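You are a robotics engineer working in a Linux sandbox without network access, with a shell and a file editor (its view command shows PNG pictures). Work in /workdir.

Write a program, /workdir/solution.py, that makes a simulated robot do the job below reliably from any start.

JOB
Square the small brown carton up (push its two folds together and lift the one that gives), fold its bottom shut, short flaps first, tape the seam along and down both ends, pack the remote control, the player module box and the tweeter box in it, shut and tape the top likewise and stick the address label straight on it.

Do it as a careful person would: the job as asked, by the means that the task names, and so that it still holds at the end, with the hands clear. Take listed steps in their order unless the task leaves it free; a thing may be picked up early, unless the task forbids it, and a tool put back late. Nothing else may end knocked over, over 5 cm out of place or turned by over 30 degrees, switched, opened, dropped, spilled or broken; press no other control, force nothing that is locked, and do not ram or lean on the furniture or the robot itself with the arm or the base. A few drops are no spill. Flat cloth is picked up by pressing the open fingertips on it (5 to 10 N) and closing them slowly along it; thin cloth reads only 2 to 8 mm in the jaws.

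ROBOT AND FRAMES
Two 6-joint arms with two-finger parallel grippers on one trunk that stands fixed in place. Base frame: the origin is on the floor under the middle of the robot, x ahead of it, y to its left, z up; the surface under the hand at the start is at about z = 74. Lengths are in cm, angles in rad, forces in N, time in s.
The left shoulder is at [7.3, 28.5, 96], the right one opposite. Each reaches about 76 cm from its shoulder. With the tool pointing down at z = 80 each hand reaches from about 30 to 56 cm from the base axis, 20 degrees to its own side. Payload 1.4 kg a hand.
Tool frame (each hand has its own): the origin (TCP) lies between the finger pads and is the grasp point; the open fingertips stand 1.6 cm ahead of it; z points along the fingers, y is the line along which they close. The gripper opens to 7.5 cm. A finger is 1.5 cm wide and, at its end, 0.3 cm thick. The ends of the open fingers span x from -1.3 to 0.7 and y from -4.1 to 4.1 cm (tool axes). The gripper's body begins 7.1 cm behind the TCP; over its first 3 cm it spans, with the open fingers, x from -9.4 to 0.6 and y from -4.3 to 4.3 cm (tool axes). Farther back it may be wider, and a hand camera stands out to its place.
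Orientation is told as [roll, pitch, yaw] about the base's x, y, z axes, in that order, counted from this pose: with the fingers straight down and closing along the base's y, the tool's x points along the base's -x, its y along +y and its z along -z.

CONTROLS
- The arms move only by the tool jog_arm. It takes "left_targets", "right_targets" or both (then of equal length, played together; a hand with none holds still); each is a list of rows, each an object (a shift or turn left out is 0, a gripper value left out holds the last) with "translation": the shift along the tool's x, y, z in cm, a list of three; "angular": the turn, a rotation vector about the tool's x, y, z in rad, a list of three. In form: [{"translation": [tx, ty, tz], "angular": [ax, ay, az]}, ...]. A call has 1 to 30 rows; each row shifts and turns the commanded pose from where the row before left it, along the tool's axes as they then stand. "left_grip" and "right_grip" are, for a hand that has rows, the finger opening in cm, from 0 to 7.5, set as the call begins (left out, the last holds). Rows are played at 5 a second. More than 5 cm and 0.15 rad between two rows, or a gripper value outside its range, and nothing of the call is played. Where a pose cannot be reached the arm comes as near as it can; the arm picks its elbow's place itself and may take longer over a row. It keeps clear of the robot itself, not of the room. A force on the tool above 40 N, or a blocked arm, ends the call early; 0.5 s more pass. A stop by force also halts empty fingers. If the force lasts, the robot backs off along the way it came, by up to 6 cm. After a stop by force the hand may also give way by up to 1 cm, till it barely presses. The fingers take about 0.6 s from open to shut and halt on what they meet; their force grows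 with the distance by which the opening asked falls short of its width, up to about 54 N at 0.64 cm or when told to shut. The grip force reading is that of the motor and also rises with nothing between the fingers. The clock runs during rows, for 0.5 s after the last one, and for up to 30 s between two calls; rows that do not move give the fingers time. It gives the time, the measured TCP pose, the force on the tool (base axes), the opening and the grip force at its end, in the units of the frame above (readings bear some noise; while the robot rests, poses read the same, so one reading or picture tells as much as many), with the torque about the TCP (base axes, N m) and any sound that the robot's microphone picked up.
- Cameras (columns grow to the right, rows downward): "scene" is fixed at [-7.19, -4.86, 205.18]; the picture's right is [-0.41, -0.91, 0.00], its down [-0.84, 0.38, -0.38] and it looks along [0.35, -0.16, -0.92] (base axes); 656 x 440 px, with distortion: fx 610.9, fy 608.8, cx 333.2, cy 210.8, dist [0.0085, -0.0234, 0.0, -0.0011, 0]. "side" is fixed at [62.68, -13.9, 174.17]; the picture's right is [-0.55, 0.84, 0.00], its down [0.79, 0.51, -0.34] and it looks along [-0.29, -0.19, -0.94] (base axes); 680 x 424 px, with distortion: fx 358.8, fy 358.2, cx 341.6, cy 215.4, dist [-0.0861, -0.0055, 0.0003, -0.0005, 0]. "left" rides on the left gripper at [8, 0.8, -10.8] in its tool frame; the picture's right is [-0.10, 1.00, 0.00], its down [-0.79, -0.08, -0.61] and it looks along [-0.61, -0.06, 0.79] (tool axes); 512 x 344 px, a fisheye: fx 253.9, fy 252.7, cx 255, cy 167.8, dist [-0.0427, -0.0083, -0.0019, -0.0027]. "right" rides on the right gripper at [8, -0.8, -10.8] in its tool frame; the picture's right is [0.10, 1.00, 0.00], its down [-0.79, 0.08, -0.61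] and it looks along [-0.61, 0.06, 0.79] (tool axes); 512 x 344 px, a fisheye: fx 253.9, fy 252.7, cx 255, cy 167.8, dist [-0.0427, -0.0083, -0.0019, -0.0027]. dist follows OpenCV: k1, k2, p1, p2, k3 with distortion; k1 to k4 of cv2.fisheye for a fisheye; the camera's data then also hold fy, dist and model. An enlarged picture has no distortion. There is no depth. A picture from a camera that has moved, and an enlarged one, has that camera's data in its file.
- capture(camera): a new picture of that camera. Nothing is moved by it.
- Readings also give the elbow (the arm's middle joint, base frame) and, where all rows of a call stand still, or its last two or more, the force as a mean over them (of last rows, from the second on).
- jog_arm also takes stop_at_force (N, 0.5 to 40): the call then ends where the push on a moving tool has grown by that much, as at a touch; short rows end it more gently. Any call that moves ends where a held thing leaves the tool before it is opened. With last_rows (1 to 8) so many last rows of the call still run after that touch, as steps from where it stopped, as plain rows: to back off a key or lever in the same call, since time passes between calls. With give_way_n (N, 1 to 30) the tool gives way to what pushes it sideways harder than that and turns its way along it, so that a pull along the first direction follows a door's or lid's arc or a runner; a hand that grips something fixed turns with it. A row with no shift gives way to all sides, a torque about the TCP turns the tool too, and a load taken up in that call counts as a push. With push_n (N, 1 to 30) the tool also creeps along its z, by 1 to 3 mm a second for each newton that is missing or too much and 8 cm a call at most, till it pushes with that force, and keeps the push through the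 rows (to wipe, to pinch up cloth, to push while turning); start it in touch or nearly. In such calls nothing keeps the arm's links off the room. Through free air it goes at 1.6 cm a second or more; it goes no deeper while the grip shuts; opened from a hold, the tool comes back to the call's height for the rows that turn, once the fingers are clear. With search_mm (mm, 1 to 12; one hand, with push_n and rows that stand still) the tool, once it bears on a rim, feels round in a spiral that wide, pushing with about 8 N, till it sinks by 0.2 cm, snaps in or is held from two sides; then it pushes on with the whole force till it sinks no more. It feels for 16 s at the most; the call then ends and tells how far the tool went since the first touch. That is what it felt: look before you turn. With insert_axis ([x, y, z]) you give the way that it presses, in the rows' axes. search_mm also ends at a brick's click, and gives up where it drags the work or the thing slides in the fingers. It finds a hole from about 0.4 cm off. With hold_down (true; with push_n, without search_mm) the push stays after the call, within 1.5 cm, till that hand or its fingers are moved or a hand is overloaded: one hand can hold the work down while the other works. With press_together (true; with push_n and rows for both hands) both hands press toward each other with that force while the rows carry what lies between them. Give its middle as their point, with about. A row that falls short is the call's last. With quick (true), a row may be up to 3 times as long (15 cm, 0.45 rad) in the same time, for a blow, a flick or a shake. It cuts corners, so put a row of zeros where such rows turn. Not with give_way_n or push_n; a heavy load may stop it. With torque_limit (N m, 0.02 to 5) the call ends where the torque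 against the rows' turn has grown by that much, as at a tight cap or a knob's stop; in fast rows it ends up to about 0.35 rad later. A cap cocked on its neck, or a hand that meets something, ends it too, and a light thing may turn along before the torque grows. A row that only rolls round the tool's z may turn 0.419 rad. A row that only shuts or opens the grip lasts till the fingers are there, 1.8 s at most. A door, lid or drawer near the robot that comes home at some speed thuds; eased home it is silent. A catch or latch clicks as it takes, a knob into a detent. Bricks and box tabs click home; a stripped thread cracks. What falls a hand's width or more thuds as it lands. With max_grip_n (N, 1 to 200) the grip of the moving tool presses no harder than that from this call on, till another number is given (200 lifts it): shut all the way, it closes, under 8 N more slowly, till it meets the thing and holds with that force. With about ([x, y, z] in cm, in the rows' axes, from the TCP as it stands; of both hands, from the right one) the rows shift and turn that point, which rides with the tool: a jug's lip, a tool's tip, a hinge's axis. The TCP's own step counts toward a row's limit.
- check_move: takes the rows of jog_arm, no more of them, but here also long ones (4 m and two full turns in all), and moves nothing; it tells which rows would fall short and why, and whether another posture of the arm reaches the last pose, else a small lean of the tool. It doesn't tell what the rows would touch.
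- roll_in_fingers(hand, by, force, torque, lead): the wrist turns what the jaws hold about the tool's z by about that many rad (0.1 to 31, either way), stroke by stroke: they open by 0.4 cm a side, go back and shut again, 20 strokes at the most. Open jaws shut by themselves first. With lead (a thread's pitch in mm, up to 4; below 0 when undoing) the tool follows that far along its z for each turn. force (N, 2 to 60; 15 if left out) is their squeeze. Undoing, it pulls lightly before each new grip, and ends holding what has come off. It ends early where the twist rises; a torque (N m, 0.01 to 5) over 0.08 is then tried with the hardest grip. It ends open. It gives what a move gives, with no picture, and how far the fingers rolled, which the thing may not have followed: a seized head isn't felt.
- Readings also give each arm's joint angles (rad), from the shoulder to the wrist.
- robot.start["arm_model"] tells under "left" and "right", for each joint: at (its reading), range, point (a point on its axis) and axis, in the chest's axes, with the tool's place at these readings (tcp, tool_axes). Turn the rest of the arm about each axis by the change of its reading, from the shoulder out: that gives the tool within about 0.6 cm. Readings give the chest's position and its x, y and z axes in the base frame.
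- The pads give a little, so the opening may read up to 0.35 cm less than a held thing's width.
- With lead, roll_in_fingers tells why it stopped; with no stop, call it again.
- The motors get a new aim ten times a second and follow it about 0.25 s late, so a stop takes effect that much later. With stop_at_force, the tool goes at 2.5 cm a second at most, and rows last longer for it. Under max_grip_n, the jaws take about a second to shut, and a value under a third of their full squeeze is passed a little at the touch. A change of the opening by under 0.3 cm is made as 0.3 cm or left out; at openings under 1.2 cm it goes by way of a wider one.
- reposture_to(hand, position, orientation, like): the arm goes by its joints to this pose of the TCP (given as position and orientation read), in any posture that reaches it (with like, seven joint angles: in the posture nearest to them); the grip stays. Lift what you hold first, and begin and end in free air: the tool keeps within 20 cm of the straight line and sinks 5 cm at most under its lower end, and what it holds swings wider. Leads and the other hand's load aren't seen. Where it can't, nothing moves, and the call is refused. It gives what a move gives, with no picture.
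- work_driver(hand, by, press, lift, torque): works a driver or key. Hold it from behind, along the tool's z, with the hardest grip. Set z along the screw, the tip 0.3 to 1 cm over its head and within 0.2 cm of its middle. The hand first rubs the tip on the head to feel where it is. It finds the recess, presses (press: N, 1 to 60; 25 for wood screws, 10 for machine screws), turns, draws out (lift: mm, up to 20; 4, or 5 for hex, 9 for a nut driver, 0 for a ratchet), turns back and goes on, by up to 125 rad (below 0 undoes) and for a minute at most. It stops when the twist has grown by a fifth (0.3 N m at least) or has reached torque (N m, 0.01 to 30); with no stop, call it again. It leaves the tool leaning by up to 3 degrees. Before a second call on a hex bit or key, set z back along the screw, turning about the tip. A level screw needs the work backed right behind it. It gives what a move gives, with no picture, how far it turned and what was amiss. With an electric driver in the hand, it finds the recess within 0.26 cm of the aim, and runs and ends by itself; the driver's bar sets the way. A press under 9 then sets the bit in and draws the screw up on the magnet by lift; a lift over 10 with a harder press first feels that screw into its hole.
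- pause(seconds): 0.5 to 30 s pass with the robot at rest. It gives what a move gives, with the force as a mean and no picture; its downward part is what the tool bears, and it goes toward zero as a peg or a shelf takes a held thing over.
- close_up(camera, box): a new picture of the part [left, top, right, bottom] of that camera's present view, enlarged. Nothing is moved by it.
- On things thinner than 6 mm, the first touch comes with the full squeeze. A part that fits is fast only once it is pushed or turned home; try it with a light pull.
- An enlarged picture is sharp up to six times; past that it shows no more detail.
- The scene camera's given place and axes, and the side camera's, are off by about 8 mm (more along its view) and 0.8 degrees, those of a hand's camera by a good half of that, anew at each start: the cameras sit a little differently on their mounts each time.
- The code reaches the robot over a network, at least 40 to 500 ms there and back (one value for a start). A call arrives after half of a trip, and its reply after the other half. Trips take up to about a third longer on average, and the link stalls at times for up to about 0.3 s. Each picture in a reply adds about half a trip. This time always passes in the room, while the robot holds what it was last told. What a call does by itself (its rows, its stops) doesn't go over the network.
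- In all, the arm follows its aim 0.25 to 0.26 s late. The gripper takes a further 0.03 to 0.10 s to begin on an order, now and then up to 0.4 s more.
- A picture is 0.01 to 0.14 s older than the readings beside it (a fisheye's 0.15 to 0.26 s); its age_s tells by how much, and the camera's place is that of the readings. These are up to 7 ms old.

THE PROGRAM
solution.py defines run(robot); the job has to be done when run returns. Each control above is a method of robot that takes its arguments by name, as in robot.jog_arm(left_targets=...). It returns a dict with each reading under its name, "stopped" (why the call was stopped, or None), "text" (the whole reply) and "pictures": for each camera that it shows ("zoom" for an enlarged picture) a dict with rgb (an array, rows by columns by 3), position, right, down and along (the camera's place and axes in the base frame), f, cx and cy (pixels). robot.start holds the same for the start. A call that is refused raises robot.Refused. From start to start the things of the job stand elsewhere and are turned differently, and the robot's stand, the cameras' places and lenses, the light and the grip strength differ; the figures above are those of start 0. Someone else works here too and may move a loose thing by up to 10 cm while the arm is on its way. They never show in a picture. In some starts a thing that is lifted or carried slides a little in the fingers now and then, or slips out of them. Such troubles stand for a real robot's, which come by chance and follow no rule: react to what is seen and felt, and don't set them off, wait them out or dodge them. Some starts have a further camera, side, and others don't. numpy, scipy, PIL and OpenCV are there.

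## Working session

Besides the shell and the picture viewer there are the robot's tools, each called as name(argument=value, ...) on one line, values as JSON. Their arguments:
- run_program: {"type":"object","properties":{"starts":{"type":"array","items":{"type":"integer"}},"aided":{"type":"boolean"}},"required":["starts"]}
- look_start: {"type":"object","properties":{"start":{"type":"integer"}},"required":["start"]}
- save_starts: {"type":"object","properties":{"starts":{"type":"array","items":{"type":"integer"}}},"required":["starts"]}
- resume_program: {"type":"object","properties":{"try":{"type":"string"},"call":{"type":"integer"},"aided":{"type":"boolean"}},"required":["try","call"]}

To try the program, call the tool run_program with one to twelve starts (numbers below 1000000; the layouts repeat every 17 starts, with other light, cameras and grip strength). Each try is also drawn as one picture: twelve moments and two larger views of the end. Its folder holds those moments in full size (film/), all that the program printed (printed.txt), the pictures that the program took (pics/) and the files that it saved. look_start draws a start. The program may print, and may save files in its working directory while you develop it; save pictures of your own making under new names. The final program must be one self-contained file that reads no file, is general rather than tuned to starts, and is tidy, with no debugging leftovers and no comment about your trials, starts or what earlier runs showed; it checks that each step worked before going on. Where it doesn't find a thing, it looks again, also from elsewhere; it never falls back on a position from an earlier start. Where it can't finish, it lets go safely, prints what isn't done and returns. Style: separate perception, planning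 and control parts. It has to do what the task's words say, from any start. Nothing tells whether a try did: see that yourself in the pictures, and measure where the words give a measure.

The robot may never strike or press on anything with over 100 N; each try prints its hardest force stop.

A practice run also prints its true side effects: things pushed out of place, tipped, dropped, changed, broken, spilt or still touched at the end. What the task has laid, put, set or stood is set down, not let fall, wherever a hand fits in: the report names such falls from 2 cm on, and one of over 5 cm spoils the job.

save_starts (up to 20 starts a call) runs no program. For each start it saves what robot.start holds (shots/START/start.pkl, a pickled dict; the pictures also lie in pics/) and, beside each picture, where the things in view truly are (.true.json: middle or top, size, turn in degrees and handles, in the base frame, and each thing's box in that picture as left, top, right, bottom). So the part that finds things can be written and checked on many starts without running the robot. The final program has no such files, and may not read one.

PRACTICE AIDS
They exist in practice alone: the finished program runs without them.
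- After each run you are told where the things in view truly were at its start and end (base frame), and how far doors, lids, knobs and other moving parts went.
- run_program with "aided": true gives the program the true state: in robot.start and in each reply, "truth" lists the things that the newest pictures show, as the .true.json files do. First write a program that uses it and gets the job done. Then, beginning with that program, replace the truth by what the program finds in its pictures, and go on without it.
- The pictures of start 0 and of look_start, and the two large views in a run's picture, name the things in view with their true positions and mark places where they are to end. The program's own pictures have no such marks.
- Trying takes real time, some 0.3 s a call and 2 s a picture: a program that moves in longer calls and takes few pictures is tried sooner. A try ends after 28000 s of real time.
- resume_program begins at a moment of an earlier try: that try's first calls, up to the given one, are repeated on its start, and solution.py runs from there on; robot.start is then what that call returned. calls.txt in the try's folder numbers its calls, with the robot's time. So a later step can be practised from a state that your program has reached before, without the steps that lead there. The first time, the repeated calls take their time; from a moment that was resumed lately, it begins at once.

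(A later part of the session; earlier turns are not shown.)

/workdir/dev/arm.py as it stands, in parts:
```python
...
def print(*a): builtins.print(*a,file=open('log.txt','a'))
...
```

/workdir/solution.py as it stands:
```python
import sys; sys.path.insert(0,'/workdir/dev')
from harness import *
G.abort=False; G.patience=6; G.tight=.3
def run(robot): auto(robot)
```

View /workdir/tmp/a.png

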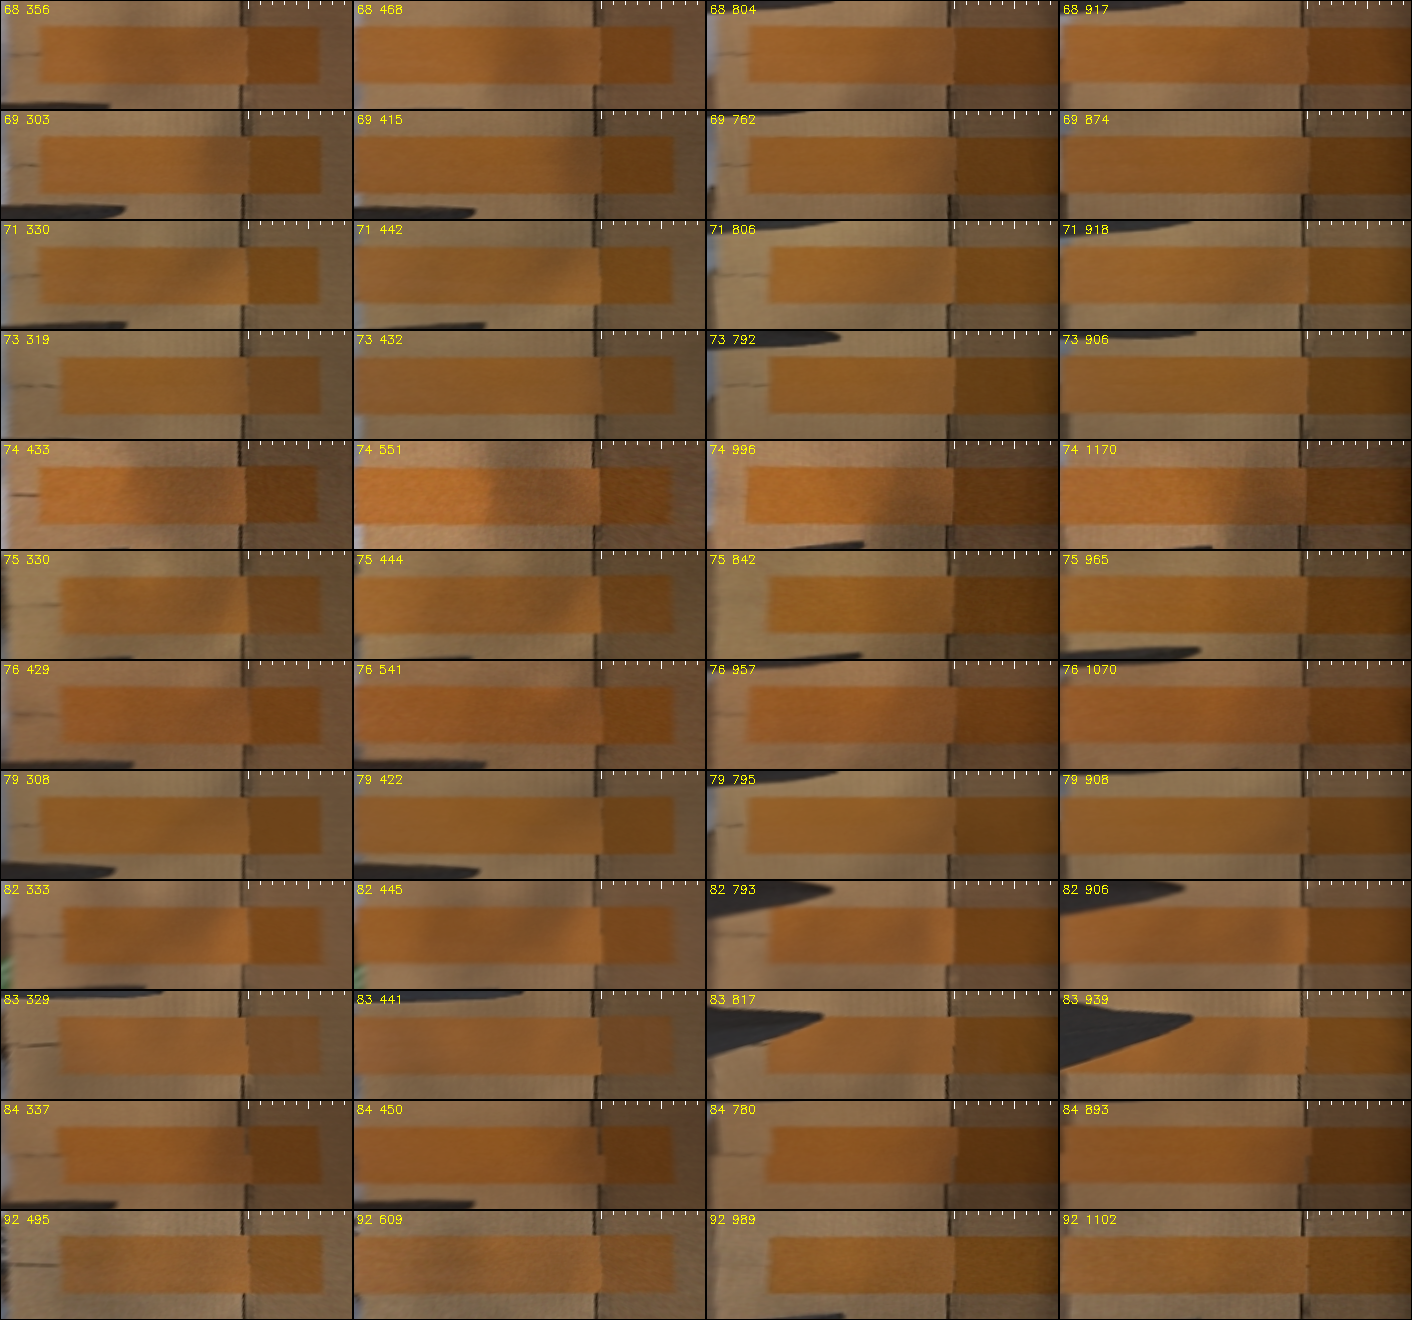

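```bash
cd /workdir && awk '{ if (length($0)>140) print FILENAME": "FNR": "length($0) }' dev/sol.py | wc -l; awk '{ if (length($0)>m) m=length($0) } END {print m}' dev/sol.py; cat src/a_geometry.py src/c1_pictures.py
```

```text
6
148
"""Square up, fold, tape, pack and label the small brown carton with two arms.

Lengths are in cm, angles in rad, forces in N. A pose is a 4x4 matrix, and most
functions take whole stacks of them. The parts of the program are

    geometry and models   shapes and sizes of the robot and of the things
    perception            finds the things in pictures and calibrates the arms
    planning              chooses places, hand postures and ways between them
    control               drives the soft arms along planned ways
    the job               the steps in their order, each with its check
"""
import re
import time
from contextlib import suppress
from dataclasses import dataclass, field, replace
from functools import partial
from itertools import product

import cv2
import numpy as np
from scipy import ndimage
from scipy.linalg import block_diag
from scipy.spatial.transform import Rotation

# =============================================================================
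# Geometry
# =============================================================================

X, Y, Z = np.eye(3)
QUARTER = np.pi / 2


def vec(x=0., y=0., z=0.):
    return np.stack(np.broadcast_arrays(x, y, z), -1).astype(float)


def norm(v):
    return np.sqrt(np.einsum('...i,...i', v, v))


def unit(v):
    return v / (norm(v)[..., None] + 1e-12)


def wrap(angle, period=2 * np.pi):
    return (angle + period / 2) % period - period / 2


def at(point):
    """The unturned pose at a point."""
    point = np.asarray(point, float)
    pose = np.zeros(point.shape[:-1] + (4, 4)) + np.eye(4)
    pose[..., :3, 3] = point
    return pose


def shift(x=0., y=0., z=0.):
    return at(vec(x, y, z))


def turn(axis, angle):
    """A rotation about one unit axis."""
    x, y, z = axis
    cross = np.array([[0, -z, y, 0], [z, 0, -x, 0], [-y, x, 0, 0], [0, 0, 0, 0]])
    angle = np.asarray(angle, float)[..., None, None]
    return np.eye(4) + np.sin(angle) * cross + (1 - np.cos(angle)) * (cross @ cross)


def twist(six):
    """The pose for a shift followed by a rotation vector."""
    return at(six[:3]) @ turn(unit(six[3:]), norm(six[3:]))


def rotation_vector(pose):
    return Rotation.from_matrix(pose[..., :3, :3]).as_rotvec()


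def origin(pose):
    return pose[..., :3, 3]


def heading(pose):
    return np.arctan2(pose[..., 1, 0], pose[..., 0, 0])


def rotate(pose, vector):
    return np.einsum('...ij,...j->...i', pose[..., :3, :3], vector)


def apply(pose, point):
    return rotate(pose, point) + origin(pose)


def inverse(pose):
    result = at(-np.einsum('...ji,...j->...i', pose[..., :3, :3], origin(pose)))
    result[..., :3, :3] = np.swapaxes(pose[..., :3, :3], -1, -2)
    return result


def attitude(pose):
    """The rotation of a pose alone."""
    return at(-origin(pose)) @ pose


def blend(first, last, share):
    """Poses on the straight way between two."""
    share = np.asarray(share, float)
    spin = rotation_vector(inverse(first) @ last)
    return at(share[..., None] * (origin(last) - origin(first))) @ first @ turn(unit(spin), share * norm(spin))


def distance(first, last):
    """How far apart and how much turned two poses are."""
    step = inverse(first) @ last
    return norm(origin(step)), np.arccos(np.clip(np.einsum('...ii', step) / 2 - 1, -1, 1))


def grid(*ranges):
    """All combinations of the values, as one column for each range."""
    return [column.ravel() for column in np.meshgrid(*ranges, indexing='ij')]


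def span(low, high, step):
    return np.linspace(low, high, int(round(abs(high - low) / step)) + 1)


class Boxes:
    """A set of cuboids, given by the poses of their middles and their sizes."""

    def __init__(self, poses=(), sizes=()):
        self.poses = np.reshape(poses, (-1, 4, 4))
        self.sizes = np.reshape(sizes, (-1, 3)).astype(float)

    def __add__(self, other):
        return Boxes(np.concatenate([self.poses, other.poses]), np.concatenate([self.sizes, other.sizes]))

    def without(self, *numbers):
        return Boxes(np.delete(self.poses, numbers, 0), np.delete(self.sizes, numbers, 0))

    def rim_points(self, step=.25):
        """Points along the upper and lower edges of the boxes, this share of their length apart."""
        steps = vec(*grid(span(-.5, .5, step), span(-.5, .5, .5), [-.5, .5]))
        return apply(self.poses[:, None], self.sizes[:, None] * steps).reshape(-1, 3)

    def gap(self, points):
        """The distance of points from the nearest box, negative inside it."""
        flat = np.ascontiguousarray(np.reshape(points, (-1, 3)).T, np.float32)
        nearest = np.full(flat.shape[1], 99, np.float32)
        for back, size in zip(np.float32(inverse(self.poses)), np.float32(self.sizes)):
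            beyond = np.abs(back[:3, :3] @ flat + back[:3, 3:]) - size[:, None] / 2
            gap = np.sqrt((np.maximum(beyond, 0) ** 2).sum(0)) + np.minimum(beyond.max(0), 0)
            nearest = np.minimum(nearest, gap)
        return nearest.reshape(np.shape(points)[:-1])

    def hide(self, eye, points):
        """Which points lie behind a box, seen from the eye."""
        hidden = np.zeros(len(points), bool)
        for back, size in zip(inverse(self.poses), self.sizes):
            start = apply(back, eye)
            way = back[:3, :3] @ (points - eye).T + 1e-9
            near, far = (-size / 2 - start)[:, None] / way, (size / 2 - start)[:, None] / way
            enter, leave = np.minimum(near, far).max(0), np.maximum(near, far).min(0)
            hidden |= (enter < leave) & (enter < 1) & (leave > 0)
        return hidden


# =============================================================================
# Perception: cameras and their calibration
# =============================================================================

class Calibration:
    """What has been learnt of the errors of the joint readings and of the cameras' places.

    An arm's own errors are followed by the shift and turn of its camera; a fixed camera has only those.
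    Every sighting of a thing starts from the surveyed errors, and tunes them to the arms' present postures.
    """
    ARM_DOUBT = [.007, .006, .007, .07, .04, .045, .4, .3, .3, .25, .004, .004, .32, .32, .32, .006, .006, .006]
    CAMERA_DOUBT = [.8, .8, 1.1, .012, .012, .012]
    DOUBT = np.array(2 * ARM_DOUBT + 2 * CAMERA_DOUBT)
    PART = {LEFT: slice(0, 18), RIGHT: slice(18, 36), 'scene': slice(36, 42), 'side': slice(42, 48)}
    LENS = vec(8, 0, -10.8)

    def __init__(self, errors=None):
        self.errors = self.surveyed = np.zeros(len(self.DOUBT)) if errors is None else errors
        self.certainty = np.diag(self.DOUBT ** -2)
        self.table_colours = {}

    def arm(self, hand):
        return Arm(hand, self.errors[self.PART[hand]])

    def camera_pose(self, picture):
        errors = self.errors[self.PART[picture.camera]]
        if picture.camera not in HANDS:
            return at(origin(picture.given)) @ twist(errors) @ attitude(picture.given)
        tool = self.arm(picture.camera).pose(picture.joints[picture.camera])
        return tool @ at(self.LENS) @ twist(errors[-6:]) @ at(-self.LENS) @ picture.given


def read_pose(readings, hand):
    pose = at(readings[hand + '_position'])
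    pose[:3, :3] = Rotation.from_euler('xyz', readings[hand + '_orientation']).as_matrix()
    return pose @ posture()


def read_joints(readings, hand):
    return solve_joints(hand, read_pose(readings, hand))[0]


def log_colours(rgb):
    """The warmth, yellowness and lightness of each pixel, as logarithms."""
    red, green, blue = cv2.split(np.log(cv2.GaussianBlur(np.float32(rgb), (0, 0), .8) + 4))
    return cv2.merge([red - blue, green - .7 * blue - .3 * red, (red + green + blue) / 3])


def table_colour(colours):
    """The table is the commonest brown, or the paler of two, since card is a step warmer and yellower."""
    counts = np.histogram2d(*colours[::3, :2].T, (span(.2, .8, .01), span(0, .25, .01)))[0]
    counts = ndimage.gaussian_filter(counts, (2.5, 1))
    warmth, yellowness = peak(counts[:-10, :-6] + .9 * counts[10:, 6:])
    alike = np.all(np.abs(colours[:, :2] - [.205 + warmth / 100, .005 + yellowness / 100]) < [.06, .025], 1)
    return np.median(colours[alike], 0) if alike.any() else np.float32([.43, .09, 4.6])


def find_table_colour(calibration, pictures):
    """Learn from one camera's pictures how it shows the table. All its colours are counted from that."""
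    colours = [log_colours(picture.rgb) for picture in pictures]
    table = table_colour(np.concatenate([own[picture.valid > 0] for own, picture in zip(colours, pictures)]))
    calibration.table_colours[pictures[0].camera] = table
    for own, picture in zip(colours, pictures):
        picture.colours = own - table


def peak(values):
    return np.unravel_index(np.argmax(values), values.shape)


# The least and the greatest warmth, yellowness and lightness, counted from the table's.
COLOURS = {'table': ((-.14, -.045, -1), (.1, .03, .7)),
           'card': ((-.03, .03, -1.3), (.26, .13, .8)),
           'brown': ((-.14, -.045, -1.3), (.26, .13, .8)),
           'tape': ((.24, .04, -1.3), (1.5, .5, 1)),
           'white': ((-.52, -.15, .3), (-.22, -.02, 2)),
           'dark': ((-.7, -.2, -2), (-.28, -.04, .1)),
           'grey': ((-.58, -.18, -1.6), (-.25, -.04, .45)),
           'green': ((-.9, .08, -1.5), (-.15, .9, .8)),
           'blue': ((-2.5, -.7, -1.5), (-.85, -.15, .5)),
           'red': ((.03, -.7, -1.2), (1.8, -.14, .8))}
# How much colder card looks the deeper it is in the shade.
SHADE = np.float32([.08, .035, 0])


def likeness(colours, kind):
    """From 0 to 1: how well colours fit a kind."""
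    low, high = np.float32(COLOURS[kind])
    if kind == 'card':
        colours = colours - SHADE * np.minimum(colours[..., 2:], 0)
    return np.clip((np.minimum(colours - low, high - colours) / np.float32([.08, .03, .2])).min(-1) + .5, 0, 1)


class Picture:
    """A picture with its camera, and with the state that the arms were in."""

    def __init__(self, camera, data, arms, calibration):
        self.camera = camera
        self.rgb = data['rgb']
        self.focal = np.array([data['f'], data.get('fy', data['f'])])
        self.centre = np.array([data['cx'], data['cy']])
        self.fisheye = data.get('model') == 'fisheye'
        self.distortion = np.array(data.get('dist', np.zeros(5)))
        self.joints = {hand: arms.bent(hand) for hand in HANDS}
        self.openings = {hand: arms.opening(hand) for hand in HANDS}
        self.loads = {hand: arms.load_balls(hand) for hand in HANDS}
        self.given = at(data['position'])
        self.given[:3, :3] = Rotation.from_matrix(np.transpose([data['right'], data['down'], data['along']])).as_matrix()
        if camera in HANDS:
            self.given = inverse(read_pose(arms.readings, camera)) @ self.given
        self.valid = self._lit_area()
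        self.place(calibration)
        if camera not in calibration.table_colours:
            find_table_colour(calibration, [self])
        self.colours = log_colours(self.rgb) - calibration.table_colours[camera]

    def place(self, calibration, shake=np.zeros(6)):
        self.pose = calibration.camera_pose(self) @ twist(shake)
        balls = np.concatenate([calibration.arm(hand).balls(self.joints[hand], self.openings[hand], self.loads.get(hand))[:, :4]
                                + [0, 0, 0, .3 if hand == self.camera else .9] for hand in HANDS])
        self.balls = balls[norm(balls[:, :3] - origin(self.pose)) > balls[:, 3] + 2]

    def _lit_area(self):
        """The pixels that are not in the black rim of a fisheye."""
        valid = np.zeros(self.rgb.shape[:2], np.uint8)
        lit = cv2.blur(self.rgb.max(2), (5, 5)) > (16 if self.fisheye else -1)
        if lit.any():
            cv2.fillConvexPoly(valid, cv2.convexHull(cv2.findNonZero(lit.astype(np.uint8))), 1)
        return cv2.erode(valid, np.ones((11, 11)), borderValue=0)

    def project(self, points):
        x, y, z = np.moveaxis((points - origin(self.pose)) @ self.pose[:3, :3], -1, 0)
        k = self.distortion
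        if self.fisheye:
            radius = np.sqrt(x * x + y * y) + 1e-9
            angle = np.arctan2(radius, z)
            square = np.minimum(angle * angle, 2)
            scale = angle * (1 + square * (k[0] + square * (k[1] + square * (k[2] + square * k[3])))) / radius
            plane = x * scale, y * scale
        else:
            x, y = x / np.maximum(z, 1e-3), y / np.maximum(z, 1e-3)
            square = np.minimum(x * x + y * y, 2.5)
            scale = 1 + square * (k[0] + square * (k[1] + square * k[4])) + np.clip(2 * (k[2] * y + k[3] * x), -.1, .1)
            plane = x * scale + k[3] * square, y * scale + k[2] * square
        return np.stack(plane, -1) * self.focal + self.centre

    def shows(self, points, obstacles=Boxes()):
        """Which points are in the picture and not hidden by the robot or the obstacles."""
        shown = pick(self.valid, self.project(points)) > 0
        eye, points = origin(self.pose), points[shown]
        centres, radii = np.float32(self.balls[:, :3] - eye), np.float32(self.balls[:, 3])
        along = np.float32(unit(points - eye)) @ centres.T
        behind_arm = (along > np.sqrt(norm(centres) ** 2 - radii ** 2)) & (along < np.float32(norm(points - eye))[:, None])
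        shown[shown] = ~behind_arm.any(1) & ~(obstacles + TRUNK).hide(eye, points)
        return shown


def pick(image, pixels):
    """The nearest pixels' values; outside the image, those of its border."""
    columns = np.clip(pixels[..., 0] + .5, 0, image.shape[1] - 1).astype(np.int32)
    return image[np.clip(pixels[..., 1] + .5, 0, image.shape[0] - 1).astype(np.int32), columns]
```

```bash
cd /workdir && cp dev/sol.py solution.py && cp dev/sol.py tmp/sol_v1.py && python3 -c "import solution; print('ok')" && rm -rf __pycache__
```

```text
ok
```

run_program(starts=[100,101,102,103,104,105,106,107,108,109,110,111])

```text
start 100: the program ran to its end; ended at 1628 s after 1266 calls; force stops 0; side effects: none; picture: runs/079_start100/film.png
truly, at the start (base frame, cm): remote control middle [37.1, -13.5, 74.9], turned -136.0 degrees; small brown carton inside top [21.7, -22.8, 81.3], turned -127.0 degrees; player module box middle [29.7, -3.7, 75.4], turned -137.0 degrees; tweeter box middle [42.3, -5.2, 75.8], turned -125.0 degrees; address label middle [49.8, -10.9, 81.5], turned -142.0 degrees; carton leaflet middle [31.6, -58.6, 87.3], turned -139.0 degrees; small brown carton back top flap middle [23.3, -41.6, 75.1], turned to 0.0 degrees (shut 90.0, open 0.0); small brown carton left bottom flap middle [20.5, -18.2, 74.8], turned to 0.0 degrees (shut 90.0, open 0.0); small brown carton front top flap middle [31.7, -30.4, 74.2], turned to 0.0 degrees (shut 90.0, open 0.0); small brown carton back wall middle [16.6, -36.6, 75.1], turned to 178.0 degrees (shut 90.0, open 0.0); small brown carton left top flap middle [33.2, -27.8, 74.8], turned to 0.0 degrees (shut 90.0, open 0.0); small brown carton left wall middle [26.9, -23.0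, 74.8], turned to 2.0 degrees (shut 90.0, open 0.0); small brown carton front bottom flap middle [18.3, -20.3, 74.2], turned to 0.0 degrees (shut 90.0, open 0.0); label feeder middle [51.8, -13.5, 77.7], turned -142.0 degrees; small brown carton back bottom flap middle [9.9, -31.5, 75.1], turned to 0.0 degrees (shut 90.0, open 0.0); red tape gun middle [-5.7, -52.6, 76.9], turned -11.0 degrees
truly, at the end (base frame, cm): small brown carton middle [41.5, -24.3, 79.0], turned -93.0 degrees; address label middle [31.3, -23.8, 84.0], turned 178.0 degrees; small brown carton back top flap middle [30.7, -24.0, 83.8], turned to 90.3 degrees (shut 90.0, open 0.0); small brown carton right top flap middle [33.9, -30.6, 83.4], turned to 90.0 degrees (shut 90.0, open 0.0); small brown carton back wall middle [27.1, -23.8, 79.0], turned to 91.4 degrees (shut 90.0, open 0.0); small brown carton left top flap middle [34.8, -17.4, 83.4], turned to 90.0 degrees (shut 90.0, open 0.0); small brown carton front top flap middle [37.9, -24.1, 83.8], turned to 90.3 degrees (shut 90.0, open 0.0); small brown carton right wall middle [33.7, -34.2, 79.0], turned to 88.6 degrees (shut 90.0, open 0.0); small brown carton left wall middle [34.9, -13.9, 79.0], turned to 88.6 degrees (shut 90.0, open 0.0); carton leaflet middle [31.6, -58.6, 87.3], turned -139.0 degrees; label feeder middle [51.8, -13.5, 77.7], turned -142.0 degrees; red tape gun middle [-0.4, -57.6, 76.9], turned 20.0 degrees
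truly, parts that move: small brown carton back top flap turns from 90 (shut) to 0 (open) degrees: 0 at the start, -10.2 to 90.4 on the way, 90.3 at the end; small brown carton left bottom flap turns from 90 (shut) to 0 (open) degrees: 0 at the start, 0 to 130.6 on the way, 89.7 at the end; small brown carton front top flap turns from 90 (shut) to 0 (open) degrees: 0 at the start, -0.9 to 90.4 on the way, 90.3 at the end; small brown carton back wall turns from 90 (shut) to 0 (open) degrees: 178 at the start, 45 to 178 on the way, 91.4 at the end; small brown carton left top flap turns from 90 (shut) to 0 (open) degrees: 0 at the start, 0 to 117.1 on the way, 90 at the end; small brown carton left wall turns from 90 (shut) to 0 (open) degrees: 2 at the start, 2 to 135 on the way, 88.6 at the end; small brown carton front bottom flap turns from 90 (shut) to 0 (open) degrees: 0 at the start, -0.6 to 90.4 on the way, 90 at the end; small brown carton back bottom flap turns from 90 (shut) to 0 (open) degrees: 0 at the start, -6.2 to 90.4 on the way, 90 at the end

start 101: the program ran to its end; ended at 1314 s after 981 calls; force stops 0; side effects: none; picture: runs/079_start101/film.png
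truly, at the start (base frame, cm): small brown carton middle [37.8, -23.3, 74.2], turned -136.0 degrees; remote control middle [40.1, -1.9, 74.9], turned 40.0 degrees; small brown carton inside top [34.9, -20.3, 81.3], turned -136.0 degrees; player module box middle [53.9, 10.1, 75.4], turned 80.0 degrees; tweeter box middle [48.0, 0.9, 75.8], turned 153.0 degrees; address label middle [60.7, -3.6, 81.5], turned -117.0 degrees; small brown carton back wall middle [27.8, -33.1, 75.1], turned to 178.0 degrees (shut 90.0, open 0.0); small brown carton back bottom flap middle [21.9, -27.1, 75.1], turned to 0.0 degrees (shut 90.0, open 0.0); small brown carton back top flap middle [33.6, -39.1, 75.1], turned to 0.0 degrees (shut 90.0, open 0.0); small brown carton left wall middle [39.9, -21.2, 74.8], turned to 2.0 degrees (shut 90.0, open 0.0); small brown carton front bottom flap middle [31.9, -17.3, 74.2], turned to 0.0 degrees (shut 90.0, open 0.0); small brown carton front top flap middle [43.6, -29.3, 74.2], turned to 0.0 degrees (shut 90.0, open 0.0); small brown carton left bottom flap middle [34.4, -15.5, 74.8], turned to 0.0 degrees (shut 90.0, open 0.0); small brown carton left top flap middle [45.5, -26.9, 74.8], turned to 0.0 degrees (shut 90.0, open 0.0); carton leaflet middle [51.7, -44.9, 87.3], turned -139.0 degrees; red tape gun middle [5.5, -47.1, 76.9], turned -27.0 degrees
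truly, at the end (base frame, cm): small brown carton middle [47.3, -14.1, 79.0], turned -91.0 degrees; address label middle [36.8, -13.8, 84.0], turned -179.0 degrees; small brown carton back top flap middle [36.5, -14.0, 83.8], turned to 90.3 degrees (shut 90.0, open 0.0); small brown carton right top flap middle [40.0, -20.7, 83.4], turned to 90.0 degrees (shut 90.0, open 0.0); small brown carton front top flap middle [43.8, -14.1, 83.8], turned to 90.3 degrees (shut 90.0, open 0.0); small brown carton back wall middle [33.0, -14.0, 79.0], turned to 90.3 degrees (shut 90.0, open 0.0); small brown carton left top flap middle [40.3, -7.4, 83.4], turned to 90.0 degrees (shut 90.0, open 0.0); small brown carton right wall middle [40.0, -24.2, 79.0], turned to 89.7 degrees (shut 90.0, open 0.0); small brown carton left wall middle [40.3, -3.9, 79.0], turned to 89.7 degrees (shut 90.0, open 0.0); carton leaflet middle [51.7, -44.9, 87.3], turned -139.0 degrees; label feeder middle [63.6, -5.1, 77.7], turned -117.0 degrees
truly, parts that move: small brown carton back wall turns from 90 (shut) to 0 (open) degrees: 178 at the start, 45 to 178 on the way, 90.3 at the end; small brown carton back bottom flap turns from 90 (shut) to 0 (open) degrees: 0 at the start, -11.8 to 90.4 on the way, 90 at the end; small brown carton back top flap turns from 90 (shut) to 0 (open) degrees: 0 at the start, -12.1 to 90.3 on the way, 90.3 at the end; small brown carton left wall turns from 90 (shut) to 0 (open) degrees: 2 at the start, 2 to 135 on the way, 89.7 at the end; small brown carton front bottom flap turns from 90 (shut) to 0 (open) degrees: 0 at the start, -0.8 to 90.4 on the way, 90 at the end; small brown carton front top flap turns from 90 (shut) to 0 (open) degrees: 0 at the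 start, -1 to 90.4 on the way, 90.3 at the end; small brown carton left bottom flap turns from 90 (shut) to 0 (open) degrees: 0 at the start, 0 to 130.1 on the way, 89.7 at the end; small brown carton left top flap turns from 90 (shut) to 0 (open) degrees: 0 at the start, 0 to 117.7 on the way, 90 at the end

start 102: the program ran to its end; ended at 1309 s after 994 calls; force stops 0; side effects: none; picture: runs/079_start102/film.png
truly, at the start (base frame, cm): small brown carton middle [29.0, -20.1, 74.2], turned -108.0 degrees; remote control middle [52.7, -26.6, 74.9], turned 166.0 degrees; small brown carton inside top [25.0, -18.8, 81.3], turned -108.0 degrees; player module box middle [52.0, -10.0, 75.4], turned 14.0 degrees; tweeter box middle [40.9, -7.2, 75.8], turned -176.0 degrees; address label middle [69.0, -8.2, 81.5], turned -141.0 degrees; small brown carton back top flap middle [32.6, -36.0, 75.1], turned to 0.0 degrees (shut 90.0, open 0.0); small brown carton back wall middle [24.6, -33.4, 75.1], turned to 178.0 degrees (shut 90.0, open 0.0); small brown carton front top flap middle [36.9, -22.7, 74.2], turned to 0.0 degrees (shut 90.0, open 0.0); small brown carton left bottom flap middle [22.3, -14.7, 74.8], turned to 0.0 degrees (shut 90.0, open 0.0); small brown carton left top flap middle [37.5, -19.7, 74.8], turned to 0.0 degrees (shut 90.0, open 0.0); small brown carton back bottom flap middle [16.6, -30.7, 75.1], turned to 0.0 degrees (shut 90.0, open 0.0); small brown carton left wall middle [29.9, -17.2, 74.8], turned to 2.0 degrees (shut 90.0, open 0.0); carton leaflet middle [56.1, -52.1, 87.3], turned -128.0 degrees; small brown carton front bottom flap middle [21.0, -17.5, 74.2], turned to 0.0 degrees (shut 90.0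, open 0.0); red tape gun middle [14.3, -51.4, 76.9], turned -26.0 degrees
truly, at the end (base frame, cm): small brown carton middle [46.9, -18.5, 79.0], turned -97.0 degrees; address label middle [42.9, -17.7, 84.0], turned 175.0 degrees; small brown carton back top flap middle [36.2, -17.1, 83.8], turned to 90.3 degrees (shut 90.0, open 0.0); small brown carton right top flap middle [38.9, -24.1, 83.4], turned to 90.0 degrees (shut 90.0, open 0.0); small brown carton front top flap middle [43.4, -18.0, 83.8], turned to 90.3 degrees (shut 90.0, open 0.0); small brown carton back wall middle [32.6, -16.7, 79.0], turned to 90.1 degrees (shut 90.0, open 0.0); small brown carton left top flap middle [40.6, -11.0, 83.4], turned to 90.0 degrees (shut 90.0, open 0.0); small brown carton right wall middle [38.5, -27.7, 79.0], turned to 89.9 degrees (shut 90.0, open 0.0); small brown carton left wall middle [41.0, -7.5, 79.0], turned to 89.9 degrees (shut 90.0, open 0.0); red tape gun middle [14.4, -53.4, 76.9], turned -15.0 degrees; carton leaflet middle [56.1, -52.1, 87.3], turned -128.0 degrees
truly, parts that move: small brown carton back top flap turns from 90 (shut) to 0 (open) degrees: 0 at the start, -10.7 to 90.3 on the way, 90.3 at the end; small brown carton back wall turns from 90 (shut) to 0 (open) degrees: 178 at the start, 45 to 178 on the way, 90.1 at the end; small brown carton front top flap turns from 90 (shut) to 0 (open) degrees: 0 at the start, -1.9 to 90.4 on the way, 90.3 at the end; small brown carton left bottom flap turns from 90 (shut) to 0 (open) degrees: 0 at the start, 0 to 122 on the way, 89.7 at the end; small brown carton left top flap turns from 90 (shut) to 0 (open) degrees: 0 at the start, 0 to 115.4 on the way, 90 at the end; small brown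 carton back bottom flap turns from 90 (shut) to 0 (open) degrees: 0 at the start, -10.9 to 90.4 on the way, 90 at the end; small brown carton left wall turns from 90 (shut) to 0 (open) degrees: 2 at the start, 2 to 135 on the way, 89.9 at the end; small brown carton front bottom flap turns from 90 (shut) to 0 (open) degrees: 0 at the start, -1 to 90.3 on the way, 90 at the end

start 103: the program ran to its end; ended at 457 s after 275 calls; force stops 0; side effects: none; picture: runs/079_start103/film.png
truly, at the start (base frame, cm): remote control middle [50.0, -16.0, 74.9], turned -176.0 degrees; small brown carton inside top [29.7, -10.9, 81.3], turned -137.0 degrees; player module box middle [51.9, 10.0, 75.4], turned -178.0 degrees; tweeter box middle [55.0, -4.6, 75.8], turned 89.0 degrees; address label middle [65.9, -10.6, 81.5], turned -131.0 degrees; small brown carton back top flap middle [28.1, -29.6, 75.1], turned to 0.0 degrees (shut 90.0, open 0.0); small brown carton left bottom flap middle [29.4, -6.1, 74.8], turned to 0.0 degrees (shut 90.0, open 0.0); small brown carton front top flap middle [38.3, -20.1, 74.2], turned to 0.0 degrees (shut 90.0, open 0.0); small brown carton front bottom flap middle [26.9, -7.8, 74.2], turned to 0.0 degrees (shut 90.0, open 0.0); small brown carton left top flap middle [40.3, -17.7, 74.8], turned to 0.0 degrees (shut 90.0, open 0.0); small brown carton back wall middle [22.4, -23.5, 75.1], turned to 178.0 degrees (shut 90.0, open 0.0); carton leaflet middle [52.9, -49.6, 87.3], turned -133.0 degrees; small brown carton left wall middle [34.8, -11.9, 74.8], turned to 2.0 degrees (shut 90.0, open 0.0); small brown carton back bottom flap middle [16.7, -17.4, 75.1], turned to 0.0 degrees (shut 90.0,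 open 0.0); label feeder middle [68.4, -12.8, 77.7], turned -131.0 degrees; red tape gun middle [8.0, -56.3, 76.9], turned -34.0 degrees
truly, at the end (base frame, cm): small brown carton middle [33.4, -14.3, 85.9], turned -90.0 degrees; remote control middle [29.5, -74.5, 74.9], turned 89.0 degrees; small brown carton inside top [40.6, -14.3, 90.1], turned -90.0 degrees; player module box middle [51.9, 10.0, 75.4], turned -178.0 degrees; tweeter box middle [-0.1, -74.3, 75.8], turned 0.0 degrees; address label middle [65.9, -10.6, 81.5], turned -131.0 degrees; small brown carton left bottom flap middle [40.6, -3.9, 93.9], turned to 0.0 degrees (shut 90.0, open 0.0); small brown carton front bottom flap middle [33.4, -14.3, 94.3], turned to -0.6 degrees (shut 90.0, open 0.0); small brown carton right bottom flap middle [40.6, -24.3, 93.9], turned to 0.7 degrees (shut 90.0, open 0.0); small brown carton left wall middle [40.6, -3.9, 85.9], turned to 91.6 degrees (shut 90.0, open 0.0); small brown carton back bottom flap middle [47.7, -13.9, 94.3], turned to 1.0 degrees (shut 90.0, open 0.0); small brown carton right wall middle [40.6, -24.3, 85.9], turned to 91.6 degrees (shut 90.0, open 0.0); small brown carton back wall middle [47.8, -13.9, 85.9], turned to 88.4 degrees (shut 90.0, open 0.0); small brown carton left top flap middle [40.6, -3.9, 77.9], turned to 0.1 degrees (shut 90.0, open 0.0); small brown carton front top flap middle [33.4, -14.3, 77.5], turned to 0.4 degrees (shut 90.0, open 0.0); small brown carton right top flap middle [40.6, -24.3, 77.9], turned to -0.1 degrees (shut 90.0, open 0.0)
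truly, parts that move: small brown carton back top flap turns from 90 (shut) to 0 (open) degrees: 0 at the start, 0 to 0.6 on the way, 0.5 at the end; small brown carton left bottom flap turns from 90 (shut) to 0 (open) degrees: 0 at the start, 0 to 0 on the way, 0 at the end; small brown carton front top flap turns from 90 (shut) to 0 (open) degrees: 0 at the start, 0 to 1.9 on the way, 0.4 at the end; small brown carton front bottom flap turns from 90 (shut) to 0 (open) degrees: 0 at the start, -0.6 to 0.7 on the way, -0.6 at the end; small brown carton left top flap turns from 90 (shut) to 0 (open) degrees: 0 at the start, 0 to 0.1 on the way, 0.1 at the end; small brown carton back wall turns from 90 (shut) to 0 (open) degrees: 178 at the start, 45 to 178 on the way, 88.4 at the end; small brown carton left wall turns from 90 (shut) to 0 (open) degrees: 2 at the start, 2 to 135 on the way, 91.6 at the end; small brown carton back bottom flap turns from 90 (shut) to 0 (open) degrees: 0 at the start, -11.3 to 1 on the way, 1 at the end
Stopped because the carton is not as expected. Not done: shut the bottom and tape it from one end; turn it end for end; tape the bottom from the other end; stand it on its bottom; pack the remote control; pack the player module box; pack the tweeter box; shut the top and tape it from one end; turn it end for end; tape the top from the other end; stick the label on; take the hands clear.

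start 104: the program ran to its end; ended at 1538 s after 1013 calls; force stops 0; side effects: none; picture: runs/079_start104/film.png
truly, at the start (base frame, cm): small brown carton middle [25.4, 3.5, 74.2], turned -82.0 degrees; remote control middle [48.9, 15.4, 74.9], turned 88.0 degrees; small brown carton inside top [21.2, 2.8, 81.3], turned -82.0 degrees; player module box middle [38.6, 40.5, 75.4], turned 109.0 degrees; tweeter box middle [31.4, 21.9, 75.8], turned 38.0 degrees; address label middle [48.4, 37.5, 81.5], turned -86.0 degrees; small brown carton left wall middle [25.0, 6.4, 74.8], turned to 2.0 degrees (shut 90.0, open 0.0); small brown carton left top flap middle [32.9, 7.6, 74.8], turned to 0.0 degrees (shut 90.0, open 0.0); small brown carton front top flap middle [33.7, 4.7, 74.2], turned to 0.0 degrees (shut 90.0, open 0.0); small brown carton left bottom flap middle [17.1, 5.3, 74.8], turned to 0.0 degrees (shut 90.0, open 0.0); small brown carton front bottom flap middle [17.1, 2.2, 74.2], turned to 0.0 degrees (shut 90.0, open 0.0); small brown carton back wall middle [27.4, -10.4, 75.1], turned to 178.0 degrees (shut 90.0, open 0.0); small brown carton back top flap middle [35.7, -9.2, 75.1], turned to 0.0 degrees (shut 90.0, open 0.0); small brown carton back bottom flap middle [19.2, -11.6, 75.1], turned to 0.0 degrees (shut 90.0, open 0.0); label feeder middle [51.7, 37.7, 77.7], turned -86.0 degrees; red tape gun middle [35.4, -36.9, 76.9], turned 6.0 degrees
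truly, at the end (base frame, cm): small brown carton middle [47.2, -13.7, 79.0], turned -91.0 degrees; address label middle [37.2, -13.3, 84.0], turned 179.0 degrees; small brown carton back top flap middle [36.4, -13.7, 83.8], turned to 90.3 degrees (shut 90.0, open 0.0); small brown carton right top flap middle [39.9, -20.3, 83.4], turned to 90.0 degrees (shut 90.0, open 0.0); small brown carton front top flap middle [43.7, -13.7, 83.8], turned to 90.3 degrees (shut 90.0, open 0.0); small brown carton back wall middle [32.9, -13.6, 79.0], turned to 90.4 degrees (shut 90.0, open 0.0); small brown carton left top flap middle [40.1, -7.1, 83.4], turned to 90.0 degrees (shut 90.0, open 0.0); small brown carton right wall middle [39.9, -23.9, 79.0], turned to 89.6 degrees (shut 90.0, open 0.0); small brown carton left wall middle [40.1, -3.5, 79.0], turned to 89.6 degrees (shut 90.0, open 0.0); red tape gun middle [24.0, -47.4, 76.9], turned 20.0 degrees; carton leaflet middle [68.9, -9.2, 87.3], turned -97.0 degrees
truly, parts that move: small brown carton left wall turns from 90 (shut) to 0 (open) degrees: 2 at the start, 2 to 135 on the way, 89.6 at the end; small brown carton left top flap turns from 90 (shut) to 0 (open) degrees: 0 at the start, 0 to 115.4 on the way, 90 at the end; small brown carton front top flap turns from 90 (shut) to 0 (open) degrees: 0 at the start, -1 to 90.3 on the way, 90.3 at the end; small brown carton left bottom flap turns from 90 (shut) to 0 (open) degrees: 0 at the start, 0 to 124.8 on the way, 89.7 at the end; small brown carton front bottom flap turns from 90 (shut) to 0 (open) degrees: 0 at the start, -0.4 to 90.3 on the way, 90 at the end; small brown carton back wall turns from 90 (shut) to 0 (open) degrees: 178 at the start, 45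 to 178 on the way, 90.4 at the end; small brown carton back top flap turns from 90 (shut) to 0 (open) degrees: 0 at the start, -12.6 to 90.3 on the way, 90.3 at the end; small brown carton back bottom flap turns from 90 (shut) to 0 (open) degrees: 0 at the start, -12.7 to 90.4 on the way, 90 at the end

start 105: the program ran to its end; ended at 1669 s after 975 calls; force stops 0; side effects: none; picture: runs/079_start105/film.png
truly, at the start (base frame, cm): small brown carton middle [31.3, -29.7, 74.2], turned -128.0 degrees; remote control middle [50.2, -2.2, 74.9], turned 154.0 degrees; small brown carton inside top [28.0, -27.2, 81.3], turned -128.0 degrees; player module box middle [51.5, -24.2, 75.4], turned -39.0 degrees; tweeter box middle [37.8, -10.9, 75.8], turned -35.0 degrees; address label middle [62.4, -16.9, 81.5], turned -120.0 degrees; small brown carton back top flap middle [29.4, -45.9, 75.1], turned to 0.0 degrees (shut 90.0, open 0.0); small brown carton back wall middle [22.8, -40.8, 75.1], turned to 178.0 degrees (shut 90.0, open 0.0); small brown carton front top flap middle [37.9, -34.8, 74.2], turned to 0.0 degrees (shut 90.0, open 0.0); small brown carton left top flap middle [39.5, -32.2, 74.8], turned to 0.0 degrees (shut 90.0, open 0.0); small brown carton left wall middle [33.1, -27.3, 74.8], turned to 2.0 degrees (shut 90.0, open 0.0); small brown carton left bottom flap middle [26.8, -22.5, 74.8], turned to 0.0 degrees (shut 90.0, open 0.0); small brown carton back bottom flap middle [16.1, -35.7, 75.1], turned to 0.0 degrees (shut 90.0, open 0.0); small brown carton front bottom flap middle [24.6, -24.6, 74.2], turned to 0.0 degrees (shut 90.0, open 0.0); carton leaflet middle [55.5, -58.3, 87.3], turned -134.0 degrees
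truly, at the end (base frame, cm): small brown carton middle [47.2, -22.3, 79.0], turned -96.0 degrees; address label middle [36.6, -21.5, 84.0], turned 175.0 degrees; small brown carton back top flap middle [36.4, -21.7, 83.8], turned to 90.3 degrees (shut 90.0, open 0.0); small brown carton right top flap middle [39.2, -28.4, 83.4], turned to 90.0 degrees (shut 90.0, open 0.0); small brown carton front top flap middle [43.6, -21.9, 83.8], turned to 90.3 degrees (shut 90.0, open 0.0); small brown carton back wall middle [32.8, -21.4, 79.0], turned to 92.2 degrees (shut 90.0, open 0.0); small brown carton left top flap middle [40.8, -15.3, 83.4], turned to 90.0 degrees (shut 90.0, open 0.0); small brown carton right wall middle [39.0, -32.0, 79.0], turned to 87.8 degrees (shut 90.0, open 0.0); small brown carton left wall middle [41.0, -11.7, 79.0], turned to 87.8 degrees (shut 90.0, open 0.0); label feeder middle [65.2, -18.5, 77.7], turned -120.0 degrees
truly, parts that move: small brown carton back top flap turns from 90 (shut) to 0 (open) degrees: 0 at the start, -10.8 to 90.4 on the way, 90.3 at the end; small brown carton back wall turns from 90 (shut) to 0 (open) degrees: 178 at the start, 45 to 178 on the way, 92.2 at the end; small brown carton front top flap turns from 90 (shut) to 0 (open) degrees: 0 at the start, -0.1 to 90.4 on the way, 90.3 at the end; small brown carton left top flap turns from 90 (shut) to 0 (open) degrees: 0 at the start, 0 to 116.9 on the way, 90 at the end; small brown carton left wall turns from 90 (shut) to 0 (open) degrees: 2 at the start, 2 to 135 on the way, 87.8 at the end; small brown carton left bottom flap turns from 90 (shut) to 0 (open) degrees: 0 at the start, 0 to 123.8 on the way, 89.7 at the end; small brown carton back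 bottom flap turns from 90 (shut) to 0 (open) degrees: 0 at the start, -10 to 90.4 on the way, 90 at the end; small brown carton front bottom flap turns from 90 (shut) to 0 (open) degrees: 0 at the start, -1.6 to 90.3 on the way, 90 at the end

start 106: the program ran to its end; ended at 1225 s after 1007 calls; force stops 0; side effects: none; picture: runs/079_start106/film.png
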